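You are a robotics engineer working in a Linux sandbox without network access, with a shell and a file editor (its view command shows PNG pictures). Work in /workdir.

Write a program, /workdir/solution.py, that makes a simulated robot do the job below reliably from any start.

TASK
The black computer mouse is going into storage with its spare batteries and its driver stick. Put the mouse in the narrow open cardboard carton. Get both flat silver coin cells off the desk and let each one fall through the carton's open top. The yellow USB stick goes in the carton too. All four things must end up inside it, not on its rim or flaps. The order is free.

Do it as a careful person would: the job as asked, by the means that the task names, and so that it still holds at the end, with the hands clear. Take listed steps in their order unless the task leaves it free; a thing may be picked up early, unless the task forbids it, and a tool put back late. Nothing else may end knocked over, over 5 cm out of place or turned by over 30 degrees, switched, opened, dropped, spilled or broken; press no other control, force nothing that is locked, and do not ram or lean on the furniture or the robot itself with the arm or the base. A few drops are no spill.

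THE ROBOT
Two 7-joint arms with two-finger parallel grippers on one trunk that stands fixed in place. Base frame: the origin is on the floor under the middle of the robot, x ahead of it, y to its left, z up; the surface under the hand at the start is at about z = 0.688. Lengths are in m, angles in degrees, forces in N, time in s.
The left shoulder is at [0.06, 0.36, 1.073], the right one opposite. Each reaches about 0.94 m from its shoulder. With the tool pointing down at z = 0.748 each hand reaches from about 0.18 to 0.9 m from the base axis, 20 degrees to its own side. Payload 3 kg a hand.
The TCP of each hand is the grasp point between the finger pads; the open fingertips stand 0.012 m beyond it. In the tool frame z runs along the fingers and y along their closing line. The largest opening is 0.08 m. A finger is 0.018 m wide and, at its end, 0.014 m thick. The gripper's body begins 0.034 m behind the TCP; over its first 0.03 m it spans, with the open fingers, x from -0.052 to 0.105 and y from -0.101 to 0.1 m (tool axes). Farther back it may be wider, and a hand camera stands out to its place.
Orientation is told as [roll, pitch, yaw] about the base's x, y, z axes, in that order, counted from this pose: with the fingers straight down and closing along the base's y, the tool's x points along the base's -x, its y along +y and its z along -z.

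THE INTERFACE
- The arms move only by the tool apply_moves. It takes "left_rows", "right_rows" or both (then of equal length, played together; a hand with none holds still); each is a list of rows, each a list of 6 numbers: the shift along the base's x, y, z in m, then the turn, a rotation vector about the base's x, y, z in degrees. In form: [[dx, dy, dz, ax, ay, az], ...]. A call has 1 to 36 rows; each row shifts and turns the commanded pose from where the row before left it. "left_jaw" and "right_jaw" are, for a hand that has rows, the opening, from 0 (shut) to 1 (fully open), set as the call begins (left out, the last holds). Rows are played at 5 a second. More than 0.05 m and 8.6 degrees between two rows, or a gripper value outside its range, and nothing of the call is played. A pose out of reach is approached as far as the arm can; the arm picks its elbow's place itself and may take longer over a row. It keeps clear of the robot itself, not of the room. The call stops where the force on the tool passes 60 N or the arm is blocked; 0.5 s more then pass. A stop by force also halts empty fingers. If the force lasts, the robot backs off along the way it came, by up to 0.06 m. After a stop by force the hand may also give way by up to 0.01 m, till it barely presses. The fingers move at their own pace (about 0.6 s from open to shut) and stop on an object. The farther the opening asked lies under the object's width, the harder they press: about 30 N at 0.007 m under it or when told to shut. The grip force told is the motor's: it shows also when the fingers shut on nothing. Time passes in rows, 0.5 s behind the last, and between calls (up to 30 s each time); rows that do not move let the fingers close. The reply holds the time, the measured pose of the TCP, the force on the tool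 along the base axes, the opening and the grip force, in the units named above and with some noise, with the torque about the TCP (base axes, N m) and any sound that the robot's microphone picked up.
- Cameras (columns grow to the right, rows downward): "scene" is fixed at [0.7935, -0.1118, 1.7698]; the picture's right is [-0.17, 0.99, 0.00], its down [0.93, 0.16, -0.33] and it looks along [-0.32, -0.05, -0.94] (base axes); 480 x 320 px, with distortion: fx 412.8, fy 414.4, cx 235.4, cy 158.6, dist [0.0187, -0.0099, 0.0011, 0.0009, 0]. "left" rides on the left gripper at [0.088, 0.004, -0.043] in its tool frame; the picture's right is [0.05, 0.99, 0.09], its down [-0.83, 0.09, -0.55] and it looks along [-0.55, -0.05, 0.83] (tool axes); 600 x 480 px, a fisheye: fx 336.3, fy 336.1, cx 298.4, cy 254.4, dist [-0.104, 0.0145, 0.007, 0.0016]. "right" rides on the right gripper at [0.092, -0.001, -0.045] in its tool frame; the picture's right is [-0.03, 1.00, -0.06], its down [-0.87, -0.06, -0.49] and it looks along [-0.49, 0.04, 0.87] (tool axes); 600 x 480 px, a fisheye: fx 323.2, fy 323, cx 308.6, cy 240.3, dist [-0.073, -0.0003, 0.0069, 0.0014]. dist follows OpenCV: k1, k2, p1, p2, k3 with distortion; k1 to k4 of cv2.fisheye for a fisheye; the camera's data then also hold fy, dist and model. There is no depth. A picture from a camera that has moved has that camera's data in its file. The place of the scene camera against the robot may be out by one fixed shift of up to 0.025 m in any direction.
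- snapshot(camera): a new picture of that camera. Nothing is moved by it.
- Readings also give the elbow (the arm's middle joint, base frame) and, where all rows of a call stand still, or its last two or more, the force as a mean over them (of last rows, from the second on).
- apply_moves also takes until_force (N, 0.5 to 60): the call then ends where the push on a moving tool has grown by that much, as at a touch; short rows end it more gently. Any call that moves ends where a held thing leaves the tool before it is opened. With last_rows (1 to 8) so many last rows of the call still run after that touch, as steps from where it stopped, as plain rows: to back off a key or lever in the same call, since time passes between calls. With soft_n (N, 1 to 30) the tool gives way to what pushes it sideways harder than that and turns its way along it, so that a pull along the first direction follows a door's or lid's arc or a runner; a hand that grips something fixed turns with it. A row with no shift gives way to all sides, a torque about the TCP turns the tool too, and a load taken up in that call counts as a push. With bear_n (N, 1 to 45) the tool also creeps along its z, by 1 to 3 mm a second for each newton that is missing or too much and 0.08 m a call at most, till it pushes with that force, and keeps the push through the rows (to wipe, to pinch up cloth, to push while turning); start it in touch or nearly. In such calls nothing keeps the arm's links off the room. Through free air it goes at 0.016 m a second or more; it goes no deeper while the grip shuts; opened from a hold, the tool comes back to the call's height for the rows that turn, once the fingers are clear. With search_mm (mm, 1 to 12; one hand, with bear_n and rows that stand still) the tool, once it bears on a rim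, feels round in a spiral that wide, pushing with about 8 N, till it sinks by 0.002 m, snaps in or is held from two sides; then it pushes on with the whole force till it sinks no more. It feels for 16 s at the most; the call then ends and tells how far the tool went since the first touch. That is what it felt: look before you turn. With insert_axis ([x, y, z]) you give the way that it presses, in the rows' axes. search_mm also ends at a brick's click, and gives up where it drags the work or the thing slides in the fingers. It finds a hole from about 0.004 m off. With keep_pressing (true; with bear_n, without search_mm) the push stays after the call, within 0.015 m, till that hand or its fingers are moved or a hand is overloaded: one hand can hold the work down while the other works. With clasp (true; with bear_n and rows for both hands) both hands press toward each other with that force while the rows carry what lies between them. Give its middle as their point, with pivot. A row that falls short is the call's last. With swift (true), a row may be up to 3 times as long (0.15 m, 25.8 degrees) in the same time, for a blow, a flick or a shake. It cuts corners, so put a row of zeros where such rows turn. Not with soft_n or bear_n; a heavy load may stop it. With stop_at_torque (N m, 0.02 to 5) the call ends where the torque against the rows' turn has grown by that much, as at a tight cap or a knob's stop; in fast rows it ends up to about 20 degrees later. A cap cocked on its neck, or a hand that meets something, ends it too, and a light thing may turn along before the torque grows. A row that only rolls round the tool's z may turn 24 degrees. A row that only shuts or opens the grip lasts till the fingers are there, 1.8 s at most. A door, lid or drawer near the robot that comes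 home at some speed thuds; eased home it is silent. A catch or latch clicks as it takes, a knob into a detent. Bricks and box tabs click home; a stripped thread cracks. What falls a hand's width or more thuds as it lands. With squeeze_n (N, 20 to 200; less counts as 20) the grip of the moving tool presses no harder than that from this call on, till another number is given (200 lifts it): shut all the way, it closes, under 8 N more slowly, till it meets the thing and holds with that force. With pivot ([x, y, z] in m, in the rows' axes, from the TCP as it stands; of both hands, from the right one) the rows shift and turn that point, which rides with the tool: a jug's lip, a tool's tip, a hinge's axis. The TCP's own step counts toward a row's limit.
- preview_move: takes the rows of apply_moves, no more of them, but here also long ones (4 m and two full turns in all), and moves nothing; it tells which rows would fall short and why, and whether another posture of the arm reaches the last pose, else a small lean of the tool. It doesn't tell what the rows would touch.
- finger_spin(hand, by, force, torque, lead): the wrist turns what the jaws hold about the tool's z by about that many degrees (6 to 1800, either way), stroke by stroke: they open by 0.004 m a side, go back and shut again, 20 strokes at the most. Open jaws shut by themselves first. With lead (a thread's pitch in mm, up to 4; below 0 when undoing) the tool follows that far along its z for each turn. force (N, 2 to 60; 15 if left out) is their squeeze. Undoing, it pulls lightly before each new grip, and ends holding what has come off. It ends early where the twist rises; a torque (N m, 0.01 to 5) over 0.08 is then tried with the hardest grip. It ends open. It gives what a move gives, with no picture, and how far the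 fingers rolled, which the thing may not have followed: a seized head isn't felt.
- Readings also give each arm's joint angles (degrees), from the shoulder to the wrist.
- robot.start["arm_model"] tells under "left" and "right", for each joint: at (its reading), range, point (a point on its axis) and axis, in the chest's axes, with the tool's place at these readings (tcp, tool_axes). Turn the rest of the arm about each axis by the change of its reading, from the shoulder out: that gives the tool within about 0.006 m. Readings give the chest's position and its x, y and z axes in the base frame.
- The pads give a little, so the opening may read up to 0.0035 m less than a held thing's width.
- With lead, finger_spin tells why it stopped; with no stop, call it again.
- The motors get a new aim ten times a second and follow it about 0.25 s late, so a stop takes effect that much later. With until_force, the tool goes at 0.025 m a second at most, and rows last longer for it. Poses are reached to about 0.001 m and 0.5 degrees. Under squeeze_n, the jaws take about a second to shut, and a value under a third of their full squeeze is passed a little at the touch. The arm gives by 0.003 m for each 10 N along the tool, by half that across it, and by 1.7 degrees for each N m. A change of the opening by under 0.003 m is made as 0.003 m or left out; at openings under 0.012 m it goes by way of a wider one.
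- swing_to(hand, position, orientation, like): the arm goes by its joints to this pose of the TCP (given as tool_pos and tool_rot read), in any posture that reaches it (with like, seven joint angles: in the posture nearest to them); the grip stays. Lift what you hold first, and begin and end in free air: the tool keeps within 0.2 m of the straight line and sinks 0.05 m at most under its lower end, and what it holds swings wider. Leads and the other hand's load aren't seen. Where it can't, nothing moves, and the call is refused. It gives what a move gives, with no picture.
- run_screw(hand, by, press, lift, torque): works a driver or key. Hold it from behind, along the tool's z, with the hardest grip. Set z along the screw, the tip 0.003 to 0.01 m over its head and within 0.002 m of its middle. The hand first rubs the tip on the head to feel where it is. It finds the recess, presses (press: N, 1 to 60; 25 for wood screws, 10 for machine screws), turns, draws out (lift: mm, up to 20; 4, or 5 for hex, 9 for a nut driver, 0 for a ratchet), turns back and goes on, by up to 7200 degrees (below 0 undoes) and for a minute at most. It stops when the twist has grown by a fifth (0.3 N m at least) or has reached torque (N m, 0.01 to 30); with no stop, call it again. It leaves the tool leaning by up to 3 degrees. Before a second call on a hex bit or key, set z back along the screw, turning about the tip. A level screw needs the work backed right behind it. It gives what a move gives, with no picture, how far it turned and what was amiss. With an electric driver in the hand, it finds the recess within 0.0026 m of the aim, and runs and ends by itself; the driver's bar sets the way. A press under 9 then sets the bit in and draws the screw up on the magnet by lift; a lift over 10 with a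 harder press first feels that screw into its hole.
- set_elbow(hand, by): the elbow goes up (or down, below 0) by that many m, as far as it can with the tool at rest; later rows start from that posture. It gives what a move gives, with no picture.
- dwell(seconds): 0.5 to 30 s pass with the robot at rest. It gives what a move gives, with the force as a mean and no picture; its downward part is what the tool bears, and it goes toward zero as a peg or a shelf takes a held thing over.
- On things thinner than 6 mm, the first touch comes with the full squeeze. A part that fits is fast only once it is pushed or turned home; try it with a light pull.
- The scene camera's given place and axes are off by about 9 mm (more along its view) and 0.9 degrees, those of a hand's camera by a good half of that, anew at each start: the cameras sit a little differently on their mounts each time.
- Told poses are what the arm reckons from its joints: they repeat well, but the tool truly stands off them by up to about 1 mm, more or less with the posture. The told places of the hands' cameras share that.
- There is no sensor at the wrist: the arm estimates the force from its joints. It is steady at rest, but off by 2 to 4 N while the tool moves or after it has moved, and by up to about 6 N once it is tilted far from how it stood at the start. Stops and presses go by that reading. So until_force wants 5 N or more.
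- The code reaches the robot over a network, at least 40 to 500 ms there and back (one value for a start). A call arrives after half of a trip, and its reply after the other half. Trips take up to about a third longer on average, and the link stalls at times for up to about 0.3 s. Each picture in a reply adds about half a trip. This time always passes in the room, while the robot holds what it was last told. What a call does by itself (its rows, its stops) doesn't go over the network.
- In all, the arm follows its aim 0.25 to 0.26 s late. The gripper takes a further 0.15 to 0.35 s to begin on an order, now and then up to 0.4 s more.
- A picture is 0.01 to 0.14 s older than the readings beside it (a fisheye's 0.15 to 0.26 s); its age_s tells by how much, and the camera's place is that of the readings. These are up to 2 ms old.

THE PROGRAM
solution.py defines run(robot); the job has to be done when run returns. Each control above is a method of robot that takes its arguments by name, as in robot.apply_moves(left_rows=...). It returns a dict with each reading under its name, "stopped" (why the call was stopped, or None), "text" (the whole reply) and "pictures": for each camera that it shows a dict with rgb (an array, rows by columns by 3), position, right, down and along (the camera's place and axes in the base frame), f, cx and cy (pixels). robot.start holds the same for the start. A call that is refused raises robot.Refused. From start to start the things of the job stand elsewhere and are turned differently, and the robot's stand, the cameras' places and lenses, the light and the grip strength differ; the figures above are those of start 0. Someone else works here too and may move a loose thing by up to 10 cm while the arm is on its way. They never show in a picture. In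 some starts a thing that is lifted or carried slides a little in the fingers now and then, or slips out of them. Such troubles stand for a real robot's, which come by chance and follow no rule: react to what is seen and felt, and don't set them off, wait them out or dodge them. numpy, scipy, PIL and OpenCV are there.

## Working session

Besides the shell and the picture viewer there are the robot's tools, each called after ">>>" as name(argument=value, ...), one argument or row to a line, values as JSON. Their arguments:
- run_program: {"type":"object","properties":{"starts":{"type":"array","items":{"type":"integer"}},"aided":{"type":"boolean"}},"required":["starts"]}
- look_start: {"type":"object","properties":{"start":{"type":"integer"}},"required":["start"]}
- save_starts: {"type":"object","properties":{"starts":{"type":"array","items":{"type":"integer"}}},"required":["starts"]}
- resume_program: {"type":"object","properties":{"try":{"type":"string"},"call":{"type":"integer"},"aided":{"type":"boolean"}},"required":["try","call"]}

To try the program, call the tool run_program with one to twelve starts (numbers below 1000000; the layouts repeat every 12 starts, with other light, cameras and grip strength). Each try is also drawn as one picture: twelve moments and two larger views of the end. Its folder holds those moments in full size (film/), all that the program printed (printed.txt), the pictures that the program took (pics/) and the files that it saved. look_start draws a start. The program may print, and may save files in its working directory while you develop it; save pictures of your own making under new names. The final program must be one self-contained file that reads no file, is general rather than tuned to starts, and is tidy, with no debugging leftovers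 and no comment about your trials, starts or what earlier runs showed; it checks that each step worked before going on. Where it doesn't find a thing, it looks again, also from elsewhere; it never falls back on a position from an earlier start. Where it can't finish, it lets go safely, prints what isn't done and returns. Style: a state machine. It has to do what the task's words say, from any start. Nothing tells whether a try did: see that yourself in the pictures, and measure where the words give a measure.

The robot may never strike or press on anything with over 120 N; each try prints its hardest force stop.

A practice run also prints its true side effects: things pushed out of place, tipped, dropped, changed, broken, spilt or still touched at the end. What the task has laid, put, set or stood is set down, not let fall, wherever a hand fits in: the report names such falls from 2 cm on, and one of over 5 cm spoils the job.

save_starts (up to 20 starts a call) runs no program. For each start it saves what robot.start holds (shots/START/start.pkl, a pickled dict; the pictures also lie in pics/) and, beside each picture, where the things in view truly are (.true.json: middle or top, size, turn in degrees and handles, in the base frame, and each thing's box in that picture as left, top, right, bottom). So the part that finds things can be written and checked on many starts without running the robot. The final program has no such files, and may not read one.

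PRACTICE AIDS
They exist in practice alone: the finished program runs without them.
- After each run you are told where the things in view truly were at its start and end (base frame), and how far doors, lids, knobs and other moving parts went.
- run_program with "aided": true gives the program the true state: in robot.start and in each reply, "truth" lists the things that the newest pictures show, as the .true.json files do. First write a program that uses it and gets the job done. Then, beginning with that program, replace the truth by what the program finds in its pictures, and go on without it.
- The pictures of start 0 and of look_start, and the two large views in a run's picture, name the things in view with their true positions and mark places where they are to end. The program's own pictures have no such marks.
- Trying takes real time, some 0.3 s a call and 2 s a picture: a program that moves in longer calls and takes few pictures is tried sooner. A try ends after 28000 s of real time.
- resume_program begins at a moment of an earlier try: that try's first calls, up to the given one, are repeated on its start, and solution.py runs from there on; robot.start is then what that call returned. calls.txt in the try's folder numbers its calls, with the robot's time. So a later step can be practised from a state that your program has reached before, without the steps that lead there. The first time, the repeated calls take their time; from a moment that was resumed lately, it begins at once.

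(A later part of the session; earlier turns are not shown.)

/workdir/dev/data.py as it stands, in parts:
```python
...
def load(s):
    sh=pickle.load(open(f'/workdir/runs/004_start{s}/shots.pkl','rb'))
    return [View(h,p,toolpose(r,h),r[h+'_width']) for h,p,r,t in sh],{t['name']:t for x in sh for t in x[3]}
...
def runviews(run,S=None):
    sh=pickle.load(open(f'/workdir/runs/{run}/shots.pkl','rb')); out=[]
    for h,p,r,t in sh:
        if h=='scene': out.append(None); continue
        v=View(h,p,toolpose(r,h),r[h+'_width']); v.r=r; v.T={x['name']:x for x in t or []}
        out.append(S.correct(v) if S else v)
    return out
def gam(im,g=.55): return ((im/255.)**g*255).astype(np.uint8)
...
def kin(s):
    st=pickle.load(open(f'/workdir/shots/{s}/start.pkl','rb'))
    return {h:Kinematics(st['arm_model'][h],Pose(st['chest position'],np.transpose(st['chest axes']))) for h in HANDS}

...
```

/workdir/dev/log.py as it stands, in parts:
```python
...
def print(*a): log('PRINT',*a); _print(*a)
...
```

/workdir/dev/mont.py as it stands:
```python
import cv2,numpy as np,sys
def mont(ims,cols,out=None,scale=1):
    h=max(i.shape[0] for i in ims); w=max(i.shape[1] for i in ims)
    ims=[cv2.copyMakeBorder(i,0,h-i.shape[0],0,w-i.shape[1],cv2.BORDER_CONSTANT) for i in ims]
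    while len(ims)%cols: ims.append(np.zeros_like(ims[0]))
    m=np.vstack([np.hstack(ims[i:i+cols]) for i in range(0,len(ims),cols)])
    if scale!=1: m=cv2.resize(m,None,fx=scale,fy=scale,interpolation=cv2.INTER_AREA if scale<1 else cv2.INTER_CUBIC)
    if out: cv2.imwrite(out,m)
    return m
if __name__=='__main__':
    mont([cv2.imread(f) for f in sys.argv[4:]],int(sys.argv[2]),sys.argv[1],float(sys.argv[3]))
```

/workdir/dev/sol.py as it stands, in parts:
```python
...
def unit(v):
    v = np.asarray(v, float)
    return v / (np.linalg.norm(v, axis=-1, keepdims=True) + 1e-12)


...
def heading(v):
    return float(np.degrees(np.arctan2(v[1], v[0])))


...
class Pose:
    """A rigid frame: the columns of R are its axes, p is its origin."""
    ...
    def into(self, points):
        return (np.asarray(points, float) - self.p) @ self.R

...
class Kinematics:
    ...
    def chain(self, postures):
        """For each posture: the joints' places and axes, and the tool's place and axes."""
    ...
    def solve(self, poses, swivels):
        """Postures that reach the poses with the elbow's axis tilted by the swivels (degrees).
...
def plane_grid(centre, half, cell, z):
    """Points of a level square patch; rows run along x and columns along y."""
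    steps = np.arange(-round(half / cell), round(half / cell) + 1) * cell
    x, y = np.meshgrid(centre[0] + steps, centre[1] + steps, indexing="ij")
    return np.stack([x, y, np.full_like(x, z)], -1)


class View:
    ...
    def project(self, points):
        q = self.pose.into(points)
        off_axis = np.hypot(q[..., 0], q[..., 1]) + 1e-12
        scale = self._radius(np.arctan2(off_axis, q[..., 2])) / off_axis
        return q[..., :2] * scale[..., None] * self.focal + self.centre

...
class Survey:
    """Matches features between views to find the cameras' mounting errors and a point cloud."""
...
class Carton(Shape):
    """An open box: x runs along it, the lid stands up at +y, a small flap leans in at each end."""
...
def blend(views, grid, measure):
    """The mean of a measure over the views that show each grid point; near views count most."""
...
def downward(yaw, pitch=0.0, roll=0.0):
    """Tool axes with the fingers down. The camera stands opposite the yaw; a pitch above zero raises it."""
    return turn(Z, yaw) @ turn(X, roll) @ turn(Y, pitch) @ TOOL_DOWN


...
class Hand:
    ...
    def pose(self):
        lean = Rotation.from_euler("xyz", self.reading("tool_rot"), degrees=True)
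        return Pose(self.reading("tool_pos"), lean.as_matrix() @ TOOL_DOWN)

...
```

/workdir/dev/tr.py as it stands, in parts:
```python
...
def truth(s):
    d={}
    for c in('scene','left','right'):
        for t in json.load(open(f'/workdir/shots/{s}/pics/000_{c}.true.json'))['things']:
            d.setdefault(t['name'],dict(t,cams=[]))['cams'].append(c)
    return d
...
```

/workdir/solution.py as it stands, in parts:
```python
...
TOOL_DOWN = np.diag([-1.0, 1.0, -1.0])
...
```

```bash
cd /workdir && sed -n 50,90p runs/008_start1/log.txt | cut -c1-260; echo; sed -n 30,75p runs/008_start7/log.txt | cut -c1-260
```

```text
  89.5 #45 == do_release
  89.5 #45    > plan (172, '[0.602, 0.105, 0.865][19, 39, 121]', [17, 11, 0, 122, 59, 48, 89]) 2.8s
  95.7 #46   swing l [0.4193, 0.4002, 1.1924] [0, 0, 10] w 0.0168 F [0.1, -1.2, -0.2]  
  99.1 #47   swing l [0.6014, 0.1043, 0.9923] [19, 39, 121] w 0.0166 F [0.2, 0.3, -0.3]  
  99.9 #49   snap 14 left
  99.9 #49 PRINT carton support 0.7441808
 106.5 #50   apply l [0.6015, 0.1046, 0.8646] [19, 39, 121] w 0.0166 F [-0.2, 0.7, -0.3]  
 108.8 #51   apply l [0.6014, 0.1046, 0.8646] [19, 39, 121] w 0.0256 F [-0.2, 0.7, -0.1]  ['heard: thud']
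 108.8 #51    TRUE U [0.601, 0.079, 0.735] -91.0 90
 111.0 #52   apply l [0.6016, 0.1051, 0.9928] [19, 39, 121] w 0.0256 F [-0.6, 0.5, -1.0]  
 111.8 #54   snap 15 left
 111.8 #54 == do_choose
 114.7 #55   swing l [0.5338, 0.2011, 0.9851] [0, 20, 0] w 0.0256 F [0.4, -0.2, -1.2]  
 115.5 #57   snap 16 left
 118.5 #58   swing l [0.4822, 0.1135, 1.0043] [0, 5, 60] w 0.0256 F [0.7, 0.6, -0.7]  
 119.3 #60   snap 17 left
 119.3 #60    > find ('coin cell', [([0.503, 0.111], 0, 0.96)]) 0.0s
 119.3 #60 == do_pick
 119.3 #60    > plan (104, '[0.503, 0.111, 0.743][0, -31, -15]', [-77, 47, 106, 152, -90, 48, 78]) 1.5s
 123.8 #61   swing l [0.4198, 0.4, 1.1928] [0, 0, 10] w 0.0256 F [-0.2, -0.2, -0.3]  
 128.8 #62   swing l [0.4577, 0.1227, 0.9852] [0, -31, -15] w 0.0256 F [0.3, -0.4, -0.9]  
 131.5 #63   apply l [0.4581, 0.1238, 0.8204] [0, -31, -15] w 0.0336 F [-1.1, 0.8, 1.0]  
 132.3 #65   snap 18 left
 132.3 #65    > find ('coin cell', [([0.503, 0.111], 0, 0.95)]) 0.0s
 135.0 #66   apply l [0.4881, 0.115, 0.7685] [0, -31, -15] w 0.0336 F [-0.2, -0.8, 0.2]  
 135.8 #68   snap 19 left
 135.8 #68    > find ('coin cell', [([0.504, 0.11], 0, 0.67)]) 0.0s
 138.1 #69   apply l [0.5021, 0.1113, 0.7506] [0, -31, -15] w 0.0336 F [0.8, -0.5, 0.7]  
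 140.7 #70   apply l [0.5022, 0.1111, 0.7425] [0, -31, -15] w 0.0336 F [1.0, -0.4, 0.8] stopped in row 10 (left hand): the force on the tool changed by as much as was asked; the  
 143.5 #71   apply l [0.5022, 0.1112, 0.7425] [0, -31, -15] w 0.0178 F [1.0, -0.3, 0.7]  
 143.5 #71    TRUE O [0.506, 0.11, 0.73] 92.0 1 ('left', array([ 5.,  0., 13.]), array([ 3., -0., 13.]))
 145.6 #72   apply l [0.4882, 0.1152, 0.7691] [0, -31, -15] w 0.0178 F [-0.1, 0.2, 0.0]  
 147.8 #73   apply l [0.4578, 0.1228, 0.82] [0, -31, -15] w 0.0178 F [0.5, 0.4, 0.3]  
 150.3 #74   apply l [0.4576, 0.1233, 0.9853] [0, -31, -15] w 0.0178 F [0.0, 1.0, -1.0]  
 150.3 #74 == do_release
 150.3 #74    > plan (151, '[0.606, 0.106, 0.859][-9, -30, -75]', [19, 13, 0, 119, 43, 47, -89]) 2.2s
 150.3 #75 PRINT release: swing_to was refused: it found no way there; nothing moved
 150.3 #75 == do_recover
 153.4 #77   snap 20 left
 153.4 #77 == do_release
 153.4 #77    > plan (151, '[0.606, 0.106, 0.859][-9, -30, -75]', [19, 13, 0, 119, 43, 47, -89]) 2.2s

  61.9 #27   swing l [0.6526, -0.0357, 1.0619] [0, 5, -30] w 0.08 F [-0.1, -0.3, 0.3]  
  62.6 #29   snap 10 left
  65.8 #30   swing l [0.6564, -0.0818, 1.0612] [0, 5, 60] w 0.08 F [-0.8, -0.1, 0.2]  
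  66.6 #32   snap 11 left
  66.6 #32    > find ('USB stick', [([0.6455, -0.064], 90, 0.89)]) 0.0s
  66.6 #32 == do_pick
  66.6 #32    > plan (3, '[0.646, -0.064, 0.79][0, 0, -90]', [36, 34, 0, 74, 0, 73, -54]) 0.0s
  71.1 #33   swing l [0.6453, -0.0642, 1.0485] [0, 0, -90] w 0.08 F [0.8, -0.7, 0.2]  
  73.9 #34   apply l [0.6451, -0.0641, 0.881] [0, 0, -90] w 0.0334 F [0.0, -0.8, 0.2]  
  74.7 #36   snap 12 left
  74.7 #36    > find ('USB stick', [([0.647, -0.064], 90, 0.93)]) 0.0s
  77.3 #37   apply l [0.6473, -0.0644, 0.8194] [0, 0, -90] w 0.0334 F [-0.9, 0.0, 0.4]  
  78.1 #39   snap 13 left
  78.1 #39    > find ('USB stick', [([0.647, -0.0652], 93, 0.84)]) 0.0s
  80.3 #40   apply l [0.6465, -0.0639, 0.7978] [0, 0, -90] w 0.0334 F [-0.2, 1.5, 0.9]  
  83.4 #41   apply l [0.6468, -0.0639, 0.7899] [0, 0, -90] w 0.0333 F [0.4, 0.8, 0.6] stopped in row 12 (left hand): the force on the tool changed by as much as was asked; the  
  86.0 #42   apply l [0.6463, -0.0635, 0.7899] [0, 0, -90] w 0.0181 F [0.2, 0.0, -0.4]  
  88.0 #43   apply l [0.6464, -0.0638, 0.8204] [0, 0, -90] w 0.0181 F [0.7, -0.5, -0.5]  
  90.2 #44   apply l [0.6457, -0.064, 0.8803] [0, 0, -90] w 0.0181 F [0.4, 0.8, -1.3]  
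  92.6 #45   apply l [0.6446, -0.0635, 1.0479] [0, 0, -90] w 0.0181 F [-1.1, -0.3, -1.6]  
  92.6 #45 == do_release
  92.6 #45    > plan (222, '[0.858, -0.015, 0.952][-49, 28, 136]', [31, 58, 0, 45, -56, 54, -154]) 2.5s
  92.6 #46 PRINT release: swing_to was refused: it found no way there; nothing moved
  92.6 #46 == do_recover
  96.0 #48   snap 14 left
  96.0 #48 == do_release
  96.0 #48    > plan (222, '[0.858, -0.015, 0.952][-49, 28, 136]', [31, 58, 0, 45, -56, 54, -154]) 2.4s
  96.0 #49 PRINT release: swing_to was refused: it found no way there; nothing moved
  96.0 #49 == do_recover
  99.6 #51   snap 15 left
  99.6 #51 == do_release
  99.6 #51    > plan (222, '[0.858, -0.015, 0.952][-49, 28, 136]', [31, 58, 0, 45, -56, 54, -154]) 2.5s
  99.6 #52 PRINT release: swing_to was refused: it found no way there; nothing moved
  99.6 #52 == do_recover
 103.1 #54   snap 16 left
 103.1 #54 == do_release
 103.1 #54    > plan (222, '[0.858, -0.015, 0.952][-49, 28, 136]', [31, 58, 0, 45, -56, 54, -154]) 2.4s
 103.1 #55 PRINT release: swing_to was refused: it found no way there; nothing moved
 103.1 #55 == do_recover
 106.6 #57   snap 17 left
 106.6 #57 == do_release
 106.6 #57    > plan (222, '[0.858, -0.015, 0.952][-49, 28, 136]', [31, 58, 0, 45, -56, 54, -154]) 2.5s
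 106.6 #58 PRINT release: swing_to was refused: it found no way there; nothing moved
 106.6 #58 == do_recover
 110.2 #60   snap 18 left
 110.2 #60 == do_release
```

```bash
cd /workdir && python -c "
import pickle,numpy as np
np.set_printoptions(precision=3,suppress=True,linewidth=200)
st=pickle.load(open('shots/0/start.pkl','rb'))
for h in ('left','right'):
    m=st['arm_model'][h]
    print(h,np.array(m['range']).T, np.array(m['axis']).T, np.array(m['point']).T,sep='\n')
T=pickle.load(open('dev/cache/truth.pkl','rb'))
print(type(T))
for s in range(12):
    t=T[s]
    print(s,' '.join('%s(%.2f,%.2f,%d)'%(n[:3]+n[-1],t[n]['centre'][0],t[n]['centre'][1],t[n]['yaw']) for n in ('open game pad carton','mouse','old coin cell','coin cell','usb stick') if n in t), 'z',t['mouse']['foot_top_z'][0])
"

```

```text
left
[[-164.  -99. -164.    6. -164.  -33. -209.]
 [ 164.   99.  164.  174.  164.  179.  119.]]
[[ 0.     0.22  -0.001  0.301 -0.939  0.301  0.   ]
 [ 0.     0.976  0.     0.954  0.296  0.954 -0.   ]
 [-1.     0.    -1.    -0.     0.177  0.     1.   ]]
[[0.06  0.06  0.06  0.139 0.513 0.513 0.597]
 [0.36  0.36  0.36  0.335 0.217 0.217 0.191]
 [0.    0.    0.316 0.316 0.329 0.329 0.222]]
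right
[[-164.  -99. -164.    6. -164.  -33. -209.]
 [ 164.   99.  164.  174.  164.  179.  119.]]
[[ 0.    -0.098 -0.214 -0.187  0.938 -0.181  0.   ]
 [ 0.     0.995 -0.021  0.982  0.172  0.984 -0.   ]
 [ 1.     0.     0.977 -0.02  -0.302 -0.    -1.   ]]
[[ 0.06   0.06  -0.008  0.071  0.456  0.456  0.542]
 [-0.36  -0.36  -0.367 -0.351 -0.279 -0.279 -0.263]
 [ 0.     0.     0.309  0.326  0.289  0.289  0.182]]
<class 'list'>
0 open(0.67,0.11,178) moue(0.52,-0.54,-86) oldl(0.50,0.10,3) coil(0.57,0.12,112) usbk(0.58,-0.03,-53) z 0.691
1 open(0.60,0.09,165) moue(0.48,-0.58,-89) oldl(0.50,0.11,103) coil(0.48,-0.04,-95) usbk(0.58,-0.05,-61) z 0.728
2 open(0.80,0.32,127) moue(0.68,-0.36,-78) oldl(0.70,0.25,-166) coil(0.56,0.30,-136) usbk(0.66,0.24,-157) z 0.797
3 open(0.69,0.49,87) moue(0.52,-0.33,-77) oldl(0.42,0.28,-80) coil(0.43,0.21,10) usbk(0.49,0.27,123) z 0.784
4 open(0.78,0.24,67) moue(0.56,-0.57,-82) oldl(0.57,0.17,-98) coil(0.50,0.19,144) usbk(0.59,0.03,-171) z 0.795
5 open(0.73,0.12,156) moue(0.67,-0.56,-76) oldl(0.63,0.13,20) coil(0.55,0.08,-100) usbk(0.63,-0.02,166) z 0.727
6 open(0.69,0.29,54) moue(0.42,-0.37,-88) oldl(0.38,0.27,135) coil(0.38,0.38,-149) usbk(0.49,0.21,99) z 0.798
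7 open(0.87,-0.01,-14) moue(0.60,-0.65,-82) oldl(0.61,0.10,-44) coil(0.63,-0.01,10) usbk(0.65,-0.07,2) z 0.777
8 open(0.55,0.14,65) moue(0.52,-0.58,-87) oldl(0.68,0.06,-157) coil(0.70,0.03,-179) usbk(0.60,-0.02,159) z 0.759
9 open(0.75,0.10,-119) moue(0.53,-0.48,-81) oldl(0.50,0.19,110) coil(0.50,-0.03,166) usbk(0.57,0.04,124) z 0.701
10 open(0.66,0.20,155) moue(0.61,-0.46,-78) oldl(0.63,0.03,66) coil(0.53,0.22,-125) usbk(0.61,0.08,-34) z 0.72
11 open(0.89,-0.01,-5) moue(0.58,-0.62,-88) oldl(0.64,0.11,68) coil(0.78,0.12,-62) usbk(0.68,-0.04,-51) z 0.77
```

```bash
cd /workdir && cat > dev/t.py <<'E'
from data import *
K=kin(1)['left']
def chk(a,b):
    q=np.linspace(a,b,41); _,_,p,R=K.chain(q)
    d=unit(p[-1]-p[0]); t=np.clip((p-p[0])@d,0,np.linalg.norm(p[-1]-p[0]))
    print('sink %.3f stray %.3f'%(min(p[0,2],p[-1,2])-p[:,2].min(), np.linalg.norm(p-p[0]-t[:,None]*d,axis=1).max()))
park=K.solve([Pose([.42,.4,1.193],downward(10,0))],[0])[0][0]; print(park)
chk([-77,47,106,152,-90,48,78],[19,13,0,119,43,47,-89]); chk([-77,47,106,152,-90,48,78],park)
chk([36,34,0,74,0,73,-54],[31,58,0,45,-56,54,-154]); chk([36,34,0,74,0,73,-54],park); chk(park,[31,58,0,45,-56,54,-154])
sh=pickle.load(open('/workdir/runs/008_start1/shots.pkl','rb'))
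for i in (17,18,19,20): print(sh[i][2]['left_joint angles'],sh[i][2]['left_elbow'])
sh=pickle.load(open('/workdir/runs/008_start7/shots.pkl','rb'))
for i in (11,12,13,14): print(sh[i][2]['left_joint angles'],sh[i][2]['left_elbow'],sh[i][2]['right_tool_pos'])
E
python dev/t.py
```

```text
[ -6.3318 -35.8099  -0.0005 134.6602   0.0005  81.1577   3.6707]
sink 0.162 stray 0.165
sink 0.128 stray 0.220
sink 0.004 stray 0.011
sink 0.000 stray 0.096
sink 0.000 stray 0.151
[22.1, -5.2, 6.8, 135.2, 7.1, 50.2, 84.5] [0.105, 0.331, 1.3949]
[-51.6, 50.1, 70.7, 147.4, -123.2, 44.6, 100.6] [0.282, 0.515, 1.255]
[-43.3, 57.9, 61.4, 139.1, -129.7, 45.9, 101.1] [0.3199, 0.5051, 1.208]
[-78.7, 44.2, 107.3, 152.2, -89.1, 44.7, 78.4] [0.1771, 0.543, 1.3172]
[35.8, 38.2, -0.8, 64.4, 5.6, 77.2, 93.9] [0.2722, 0.2089, 1.27] [0.4209, -0.3995, 1.2446]
[35.0, 43.0, 1.2, 83.2, -1.0, 53.8, -53.6] [0.2851, 0.2001, 1.2481] [0.4209, -0.3995, 1.2446]
[34.8, 49.2, 1.4, 81.9, -1.4, 48.9, -53.1] [0.2999, 0.191, 1.2169] [0.4209, -0.3995, 1.2446]
[33.3, 33.5, 3.6, 73.9, -2.1, 72.7, -53.2] [0.2602, 0.222, 1.2911] [0.4208, -0.3995, 1.2446]
```

```bash
cd /workdir && sed -n 40,50p runs/008_start7/calls.txt | cut -c1-330; cat > dev/t.py <<'E'
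from data import *
K=kin(7)['left']
q=np.linspace([33.3, 33.5, 3.6, 73.9, -2.1, 72.7, -53.2],[31,58,0,45,-56,54,-154],5)
_,_,p,R=K.chain(q)
L=[(np.round(a,4).tolist(),np.round(Rotation.from_matrix(b@TOOL_DOWN).as_euler('xyz',degrees=True),1).tolist(),np.round(c,1).tolist()) for a,b,c in zip(p,R,q)][1:]
open('solution.py','w').write('''
def run(robot):
    for p,o,q in %r:
        try:
            r=robot.swing_to(hand='left',position=p,orientation=o,like=q); print(q,r['left_joint angles'],r['time'])
        except robot.Refused as e: print(p,o,q,e)
'''%L)
E
python dev/t.py
```

```text
40 80.3 s apply_moves
41 83.4 s apply_moves
42 86.0 s apply_moves
43 88.0 s apply_moves
44 90.2 s apply_moves
45 92.6 s apply_moves
46 96.0 s apply_moves
47 96.1 s snapshot
48 99.6 s apply_moves
49 99.7 s snapshot
50 103.1 s apply_moves
```

>>> resume_program(
  try="008_start7",
  call=45,
)

```text
start 7: the program ran to its end; ended at 98 s after 4 calls; force stops 0; side effects: saves stick is still touched; picture: runs/009_start7/film.png
truly, at the start (base frame, m): mouse middle [0.599, -0.653, 0.797], turned -82.0 degrees; open game pad carton middle [0.867, -0.008, 0.883], turned -14.0 degrees; old coin cell middle [0.608, 0.098, 0.778], turned -44.0 degrees; coin cell middle [0.632, -0.012, 0.778], turned 10.0 degrees; usb stick middle [0.646, -0.072, 0.781], turned 2.0 degrees; front keyboard left alt key middle [0.566, -0.262, 0.804], slid to -0.0 (shut 0.0, open 0.004); front keyboard space key middle [0.575, -0.335, 0.805], slid to -0.0 (shut 0.0, open 0.004); front keyboard system key middle [0.563, -0.237, 0.804], slid to -0.0 (shut 0.0, open 0.004); front keyboard c key middle [0.589, -0.291, 0.804], slid to -0.0 (shut 0.0, open 0.004); front keyboard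 x key middle [0.587, -0.271, 0.804], slid to -0.0 (shut 0.0, open 0.004); front keyboard v key middle [0.592, -0.311, 0.804], slid to -0.0 (shut 0.0, open 0.004); front keyboard z key middle [0.584, -0.252, 0.804], slid to -0.0 (shut 0.0, open 0.004); front keyboard b key middle [0.594, -0.33, 0.804], slid to -0.0 (shut 0.0, open 0.004); front keyboard left control key middle [0.559, -0.213, 0.804], slid to -0.0 (shut 0.0, open 0.004); front keyboard n key middle [0.596, -0.35, 0.804], slid to -0.0 (shut 0.0, open 0.004); front keyboard left shift key middle [0.58, -0.22, 0.804], slid to -0.0 (shut 0.0, open 0.004)
truly, at the end (base frame, m): mouse middle [0.599, -0.653, 0.797], turned -82.0 degrees; open game pad carton middle [0.867, -0.008, 0.883], turned -14.0 degrees; old coin cell middle [0.608, 0.098, 0.778], turned -44.0 degrees; coin cell middle [0.632, -0.012, 0.778], turned 10.0 degrees; usb stick middle [0.862, -0.004, 1.049], turned -105.0 degrees; rear keyboard escape key middle [0.794, -0.162, 0.805], slid to -0.0 (shut 0.0, open 0.004); rear keyboard tab key middle [0.775, -0.168, 0.804], slid to -0.0 (shut 0.0, open 0.004); rear keyboard one key middle [0.796, -0.181, 0.805], slid to -0.0 (shut 0.0, open 0.004); rear keyboard caps lock key middle [0.755, -0.173, 0.804], slid to -0.0 (shut 0.0, open 0.004); rear keyboard two key middle [0.798, -0.201, 0.805], slid to -0.0 (shut 0.0, open 0.004); rear keyboard q key middle [0.777, -0.193, 0.804], slid to -0.0 (shut 0.0, open 0.004); rear keyboard left shift key middle [0.736, -0.18, 0.804], slid to -0.0 (shut 0.0, open 0.004); rear keyboard a key middle [0.758, -0.2, 0.804], slid to -0.0 (shut 0.0, open 0.004); rear keyboard left control key middle [0.716, -0.172, 0.804], slid to -0.0 (shut 0.0, open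 0.004); rear keyboard w key middle [0.779, -0.213, 0.804], slid to -0.0 (shut 0.0, open 0.004); rear keyboard three key middle [0.8, -0.221, 0.805], slid to -0.0 (shut 0.0, open 0.004)
truly, parts that move: front keyboard left alt key slides from 0 (shut) to 4 (open) mm: -0 at the start, -0 to -0 on the way, -0 at the end; front keyboard space key slides from 0 (shut) to 4 (open) mm: -0 at the start, -0 to -0 on the way, -0 at the end; front keyboard system key slides from 0 (shut) to 4 (open) mm: -0 at the start, -0 to -0 on the way, -0 at the end; front keyboard c key slides from 0 (shut) to 4 (open) mm: -0 at the start, -0 to -0 on the way, -0 at the end; front keyboard x key slides from 0 (shut) to 4 (open) mm: -0 at the start, -0 to -0 on the way, -0 at the end; front keyboard v key slides from 0 (shut) to 4 (open) mm: -0 at the start, -0 to -0 on the way, -0 at the end; front keyboard z key slides from 0 (shut) to 4 (open) mm: -0 at the start, -0 to -0 on the way, -0 at the end; front keyboard b key slides from 0 (shut) to 4 (open) mm: -0 at the start, -0 to -0 on the way, -0 at the end
[32.7, 39.6, 2.7, 66.7, -15.6, 68.0, -78.4] [32.7, 39.7, 2.8, 66.5, -15.7, 68.2, -78.4] 94.0
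[32.2, 45.8, 1.8, 59.4, -29.0, 63.4, -103.6] [32.5, 45.6, 1.2, 59.7, -28.7, 63.1, -103.5] 95.4
[31.6, 51.9, 0.9, 52.2, -42.5, 58.7, -128.8] [32.8, 51.8, -1.3, 52.6, -41.0, 58.2, -129.0] 96.8
[31.0, 58.0, 0.0, 45.0, -56.0, 54.0, -154.0] [33.0, 58.2, -4.5, 44.9, -51.6, 53.1, -155.1] 98.2
```

```bash
cd /workdir && grep -n "snap\|== do\|TRUE" runs/008_start8/log.txt | cut -c1-150 | sed -n 12,110p
```

```text
20:  24.1 #20   snap 7 right
22:  27.5 #23   snap 8 right
24:  31.4 #26   snap 9 right
25:  31.4 #26 == do_search
29:  31.4 #26 == do_choose
31:  64.3 #29   snap 10 left
33:  67.2 #32   snap 11 left
35:  67.2 #32 == do_pick
39:  73.7 #36   snap 12 left
42:  77.3 #39   snap 13 left
50:  92.7 #45 == do_release
53:  97.7 #46    TRUE U [0.556, 0.143, 1.016] 118.0 68 ('left', array([-5.,  0.,  8.]), array([-5., -0., 12.]))
54:  98.6 #48   snap 14 left
58: 107.2 #50    TRUE U [0.553, 0.142, 0.767] 140.0 90
60: 110.4 #53   snap 15 left
61: 110.4 #53 == do_choose
63: 113.5 #56   snap 16 left
65: 119.7 #59   snap 17 left
67: 119.7 #59 == do_pick
71: 127.9 #63   snap 18 left
74: 131.6 #66   snap 19 left
82: 147.1 #72 == do_release
85: 152.0 #75   snap 20 left
89: 161.2 #77    TRUE O [0.564, 0.114, 0.764] -50.0 0
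91: 164.4 #80   snap 21 left
92: 164.4 #80 == do_choose
94: 172.9 #83   snap 22 left
96: 179.2 #86   snap 23 left
98: 179.2 #86 == do_pick
102: 186.9 #90   snap 24 left
105: 190.4 #93   snap 25 left
112: 202.4 #98    TRUE C [0.699, 0.026, 0.76] -125.0 0
115: 205.1 #99 == do_recover
116: 206.0 #101   snap 26 left
117: 206.0 #101 == do_choose
119: 212.7 #104   snap 27 left
121: 215.3 #107   snap 28 left
123: 215.3 #107 == do_choose
125: 215.3 #107 == do_recover
126: 216.6 #109   snap 29 left
127: 216.6 #109 == do_search
130: 225.0 #113   snap 30 left
132: 228.7 #116   snap 31 left
134: 232.1 #119   snap 32 left
136: 236.0 #122   snap 33 left
138: 239.1 #125   snap 34 right
140: 242.6 #128   snap 35 right
142: 246.1 #131   snap 36 right
144: 249.8 #134   snap 37 right
146: 253.7 #137   snap 38 left
148: 258.2 #140   snap 39 left
150: 262.0 #143   snap 40 left
152: 270.8 #146   snap 41 left
155: 270.8 #146 == do_choose
158: 286.3 #150   snap 42 left
160: 292.6 #153   snap 43 left
162: 292.6 #153 == do_pick
166: 300.2 #157   snap 44 left
169: 303.9 #160   snap 45 left
177: 319.5 #166 == do_release
180: 327.7 #167    TRUE C [0.56, 0.135, 1.008] 27.0 21 ('left', array([ 0., -1., 10.]), array([-1.,  1., 10.]))
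181: 328.6 #169   snap 46 left
185: 337.6 #171    TRUE C [0.576, 0.131, 0.764] 80.0 180
187: 340.9 #174   snap 47 left
188: 340.9 #174 == do_choose
191: 349.1 #178   snap 48 right
193: 353.2 #181   snap 49 right
195: 357.1 #184   snap 50 right
197: 360.6 #187   snap 51 right
199: 363.6 #190   snap 52 right
201: 363.6 #190 == do_choose
203: 369.2 #193   snap 53 right
205: 373.9 #196   snap 54 right
207: 376.7 #199   snap 55 right
209: 380.3 #202   snap 56 right
211: 383.3 #205   snap 57 right
213: 383.3 #205 == do_choose
215: 383.3 #205 == do_choose
217: 383.3 #205 == do_recover
218: 386.7 #207   snap 58 right
219: 386.7 #207 == do_search
222: 392.7 #211   snap 59 left
224: 396.4 #214   snap 60 left
226: 399.9 #217   snap 61 left
228: 403.6 #220   snap 62 left
230: 406.8 #223   snap 63 right
232: 410.4 #226   snap 64 right
234: 413.9 #229   snap 65 right
236: 417.7 #232   snap 66 right
238: 421.0 #235   snap 67 left
240: 425.6 #238   snap 68 left
242: 430.8 #241   snap 69 left
244: 437.4 #244   snap 70 left
246: 437.4 #244 == do_choose
249: 447.6 #248   snap 71 right
251: 451.7 #251   snap 72 right
253: 455.6 #254   snap 73 right
255: 459.1 #257   snap 74 right
257: 462.1 #260   snap 75 right
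```

```bash
cd /workdir && cat >> dev/data.py <<'E'

def runstate(run):
    st=pickle.load(open(f'/workdir/runs/{run}/state.pkl','rb')); S=Survey(); S.mount=st['mount']
    st['carton']=Carton(Pose(*st['carton'][:2]),st['carton'][2]); return st,runviews(run,S)
def crop(v,pts,size=300,pad=10,g=.6):
    uv=v.project(pts); lo=np.clip(uv.min(0)-pad,0,[580,460]).astype(int); hi=np.maximum((uv.max(0)+pad).astype(int),lo+20)
    im=gam(v.rgb[lo[1]:hi[1],lo[0]:hi[0],::-1],g); f=size/max(im.shape[:2]); return cv2.resize(im,None,fx=f,fy=f,interpolation=cv2.INTER_CUBIC)
E
cat > dev/t.py <<'E'
from data import *
st,V=runstate('008_start8'); c=st['carton']
mont([crop(V[i],c.points,g=.8) for i in (14,15,20,21,46,47,67,68,69,70)],5,'dev/a.png')
E
python dev/t.py
```

```text
(no output)
```

View /workdir/dev/a.png

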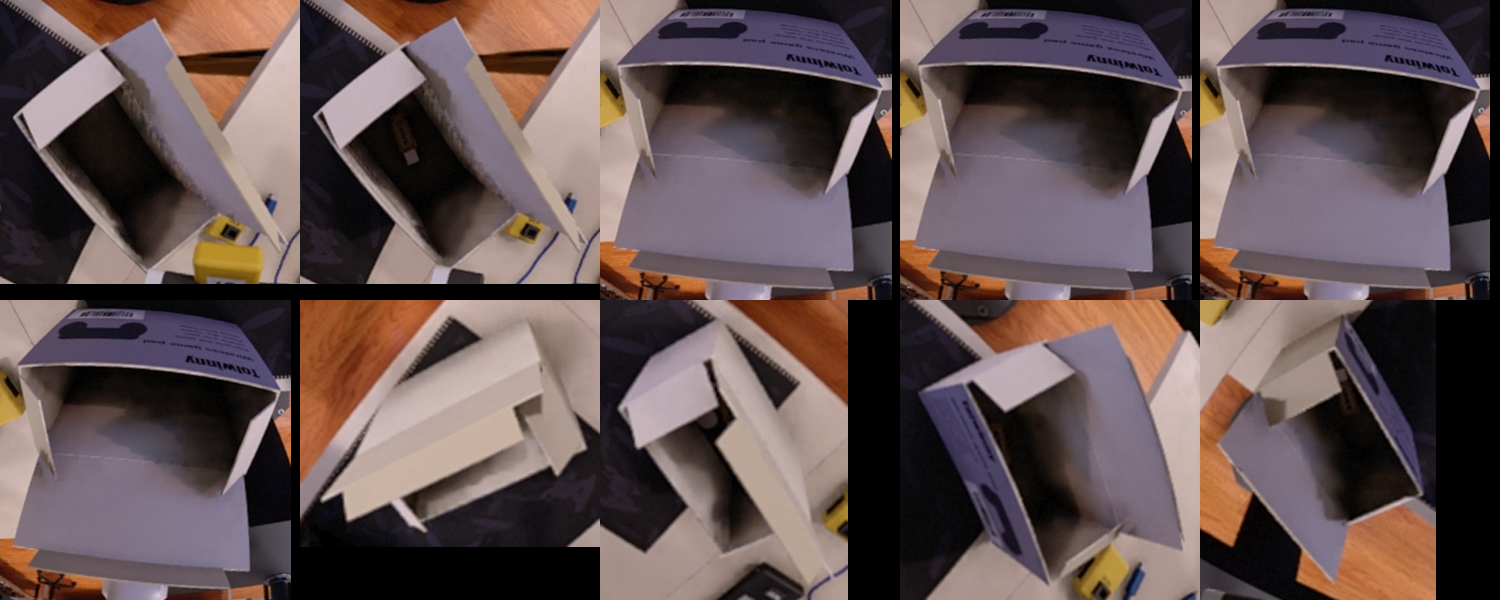

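```bash
cd /workdir && grep -n "find\|PRINT\|TRUE" runs/008_start2/log.txt | cut -c1-220 | head -14; cat > dev/t.py <<'E'
from data import *
st,V=runstate('008_start2'); c=st['carton']; T=pickle.load(open('/workdir/dev/cache/truth.pkl','rb'))[2]
g=plane_grid([.65,.0],.6,.0015,st['desk'])
im=blend([v for v in V[:10]],g,lambda x:x); im=gam(np.clip(im*200,0,255))[:,:,::-1].copy()
for p in st['clutter']:
    r,cc=((p-g[0,0])[:2]/.0015).astype(int); h=(p[2]-st['desk'])/.07
    cv2.circle(im,(int(cc),int(r)),1,(0,int(255*(1-min(h,1))),int(255*min(h,1))),-1)
cv2.imwrite('/workdir/dev/a.png',im[150:700][::-1,::-1])
u=T['usb stick']['centre']; d=np.linalg.norm(st['clutter'][:,:2]-u[:2],axis=1); print(st['clutter'][d<.06]-[*u[:2],st['desk']])
print(c.pose.into(u),c.pose.into(T['old coin cell']['centre']),heading(c.pose.R[:,0]),T['usb stick']['yaw']+90)
E
python dev/t.py
```

```text
1:   0.0 #0    TRUE M [0.676, -0.359, 0.818] -78.0 0
2:   0.0 #0    TRUE K [0.798, 0.316, 0.908] 127.0 0
3:   0.0 #0    TRUE O [0.704, 0.246, 0.799] -166.0 0
4:   0.0 #0    TRUE C [0.561, 0.3, 0.799] -136.0 0
5:   0.0 #0    TRUE U [0.661, 0.241, 0.802] -157.0 90
26:  29.4 #26    > find ('USB stick', [([0.6648, 0.2341], 113, 0.66)]) 1.0s
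27:  29.4 #26    > find ('coin cell', [([0.704, 0.245], 0, 0.94), ([0.56, 0.3], 0, 0.8), ([0.926, 0.026], 0, 0.54), ([0.724, -0.296], 0, 0.52)]) 1.8s
28:  29.4 #26    > find ('mouse', [([0.6773, -0.3591], 11, 0.66), ([0.5675, 0.3584], -88, 0.59), ([0.5824, 0.2283], 106, 0.57), ([0.588, 0.3864], 180, 0.52)]) 3.0s
34:  67.1 #32    > find ('USB stick', [([0.6641, 0.2348], 113, 0.87)]) 0.0s
36:  67.1 #32 PRINT pick: the left hand finds no free way to the USB stick
65: 117.8 #71    > find ('USB stick', [([0.6643, 0.2342], 114, 0.78)]) 1.3s
66: 117.8 #71    > find ('coin cell', [([0.704, 0.246], 0, 0.95), ([0.56, 0.3], 0, 0.88), ([0.926, 0.027], 0, 0.54), ([0.724, -0.295], 0, 0.51)]) 2.2s
67: 117.8 #71    > find ('mouse', [([0.678, -0.3593], 9, 0.68), ([0.5697, 0.3575], -87, 0.52)]) 3.1s
74: 134.7 #78    > find ('USB stick', [([0.6644, 0.2348], 113, 0.87)]) 0.0s
[]
[0.0213 0.1595 0.0035] [-0.0005  0.1221  0.0008] 126.80442561185289 -67.0
```

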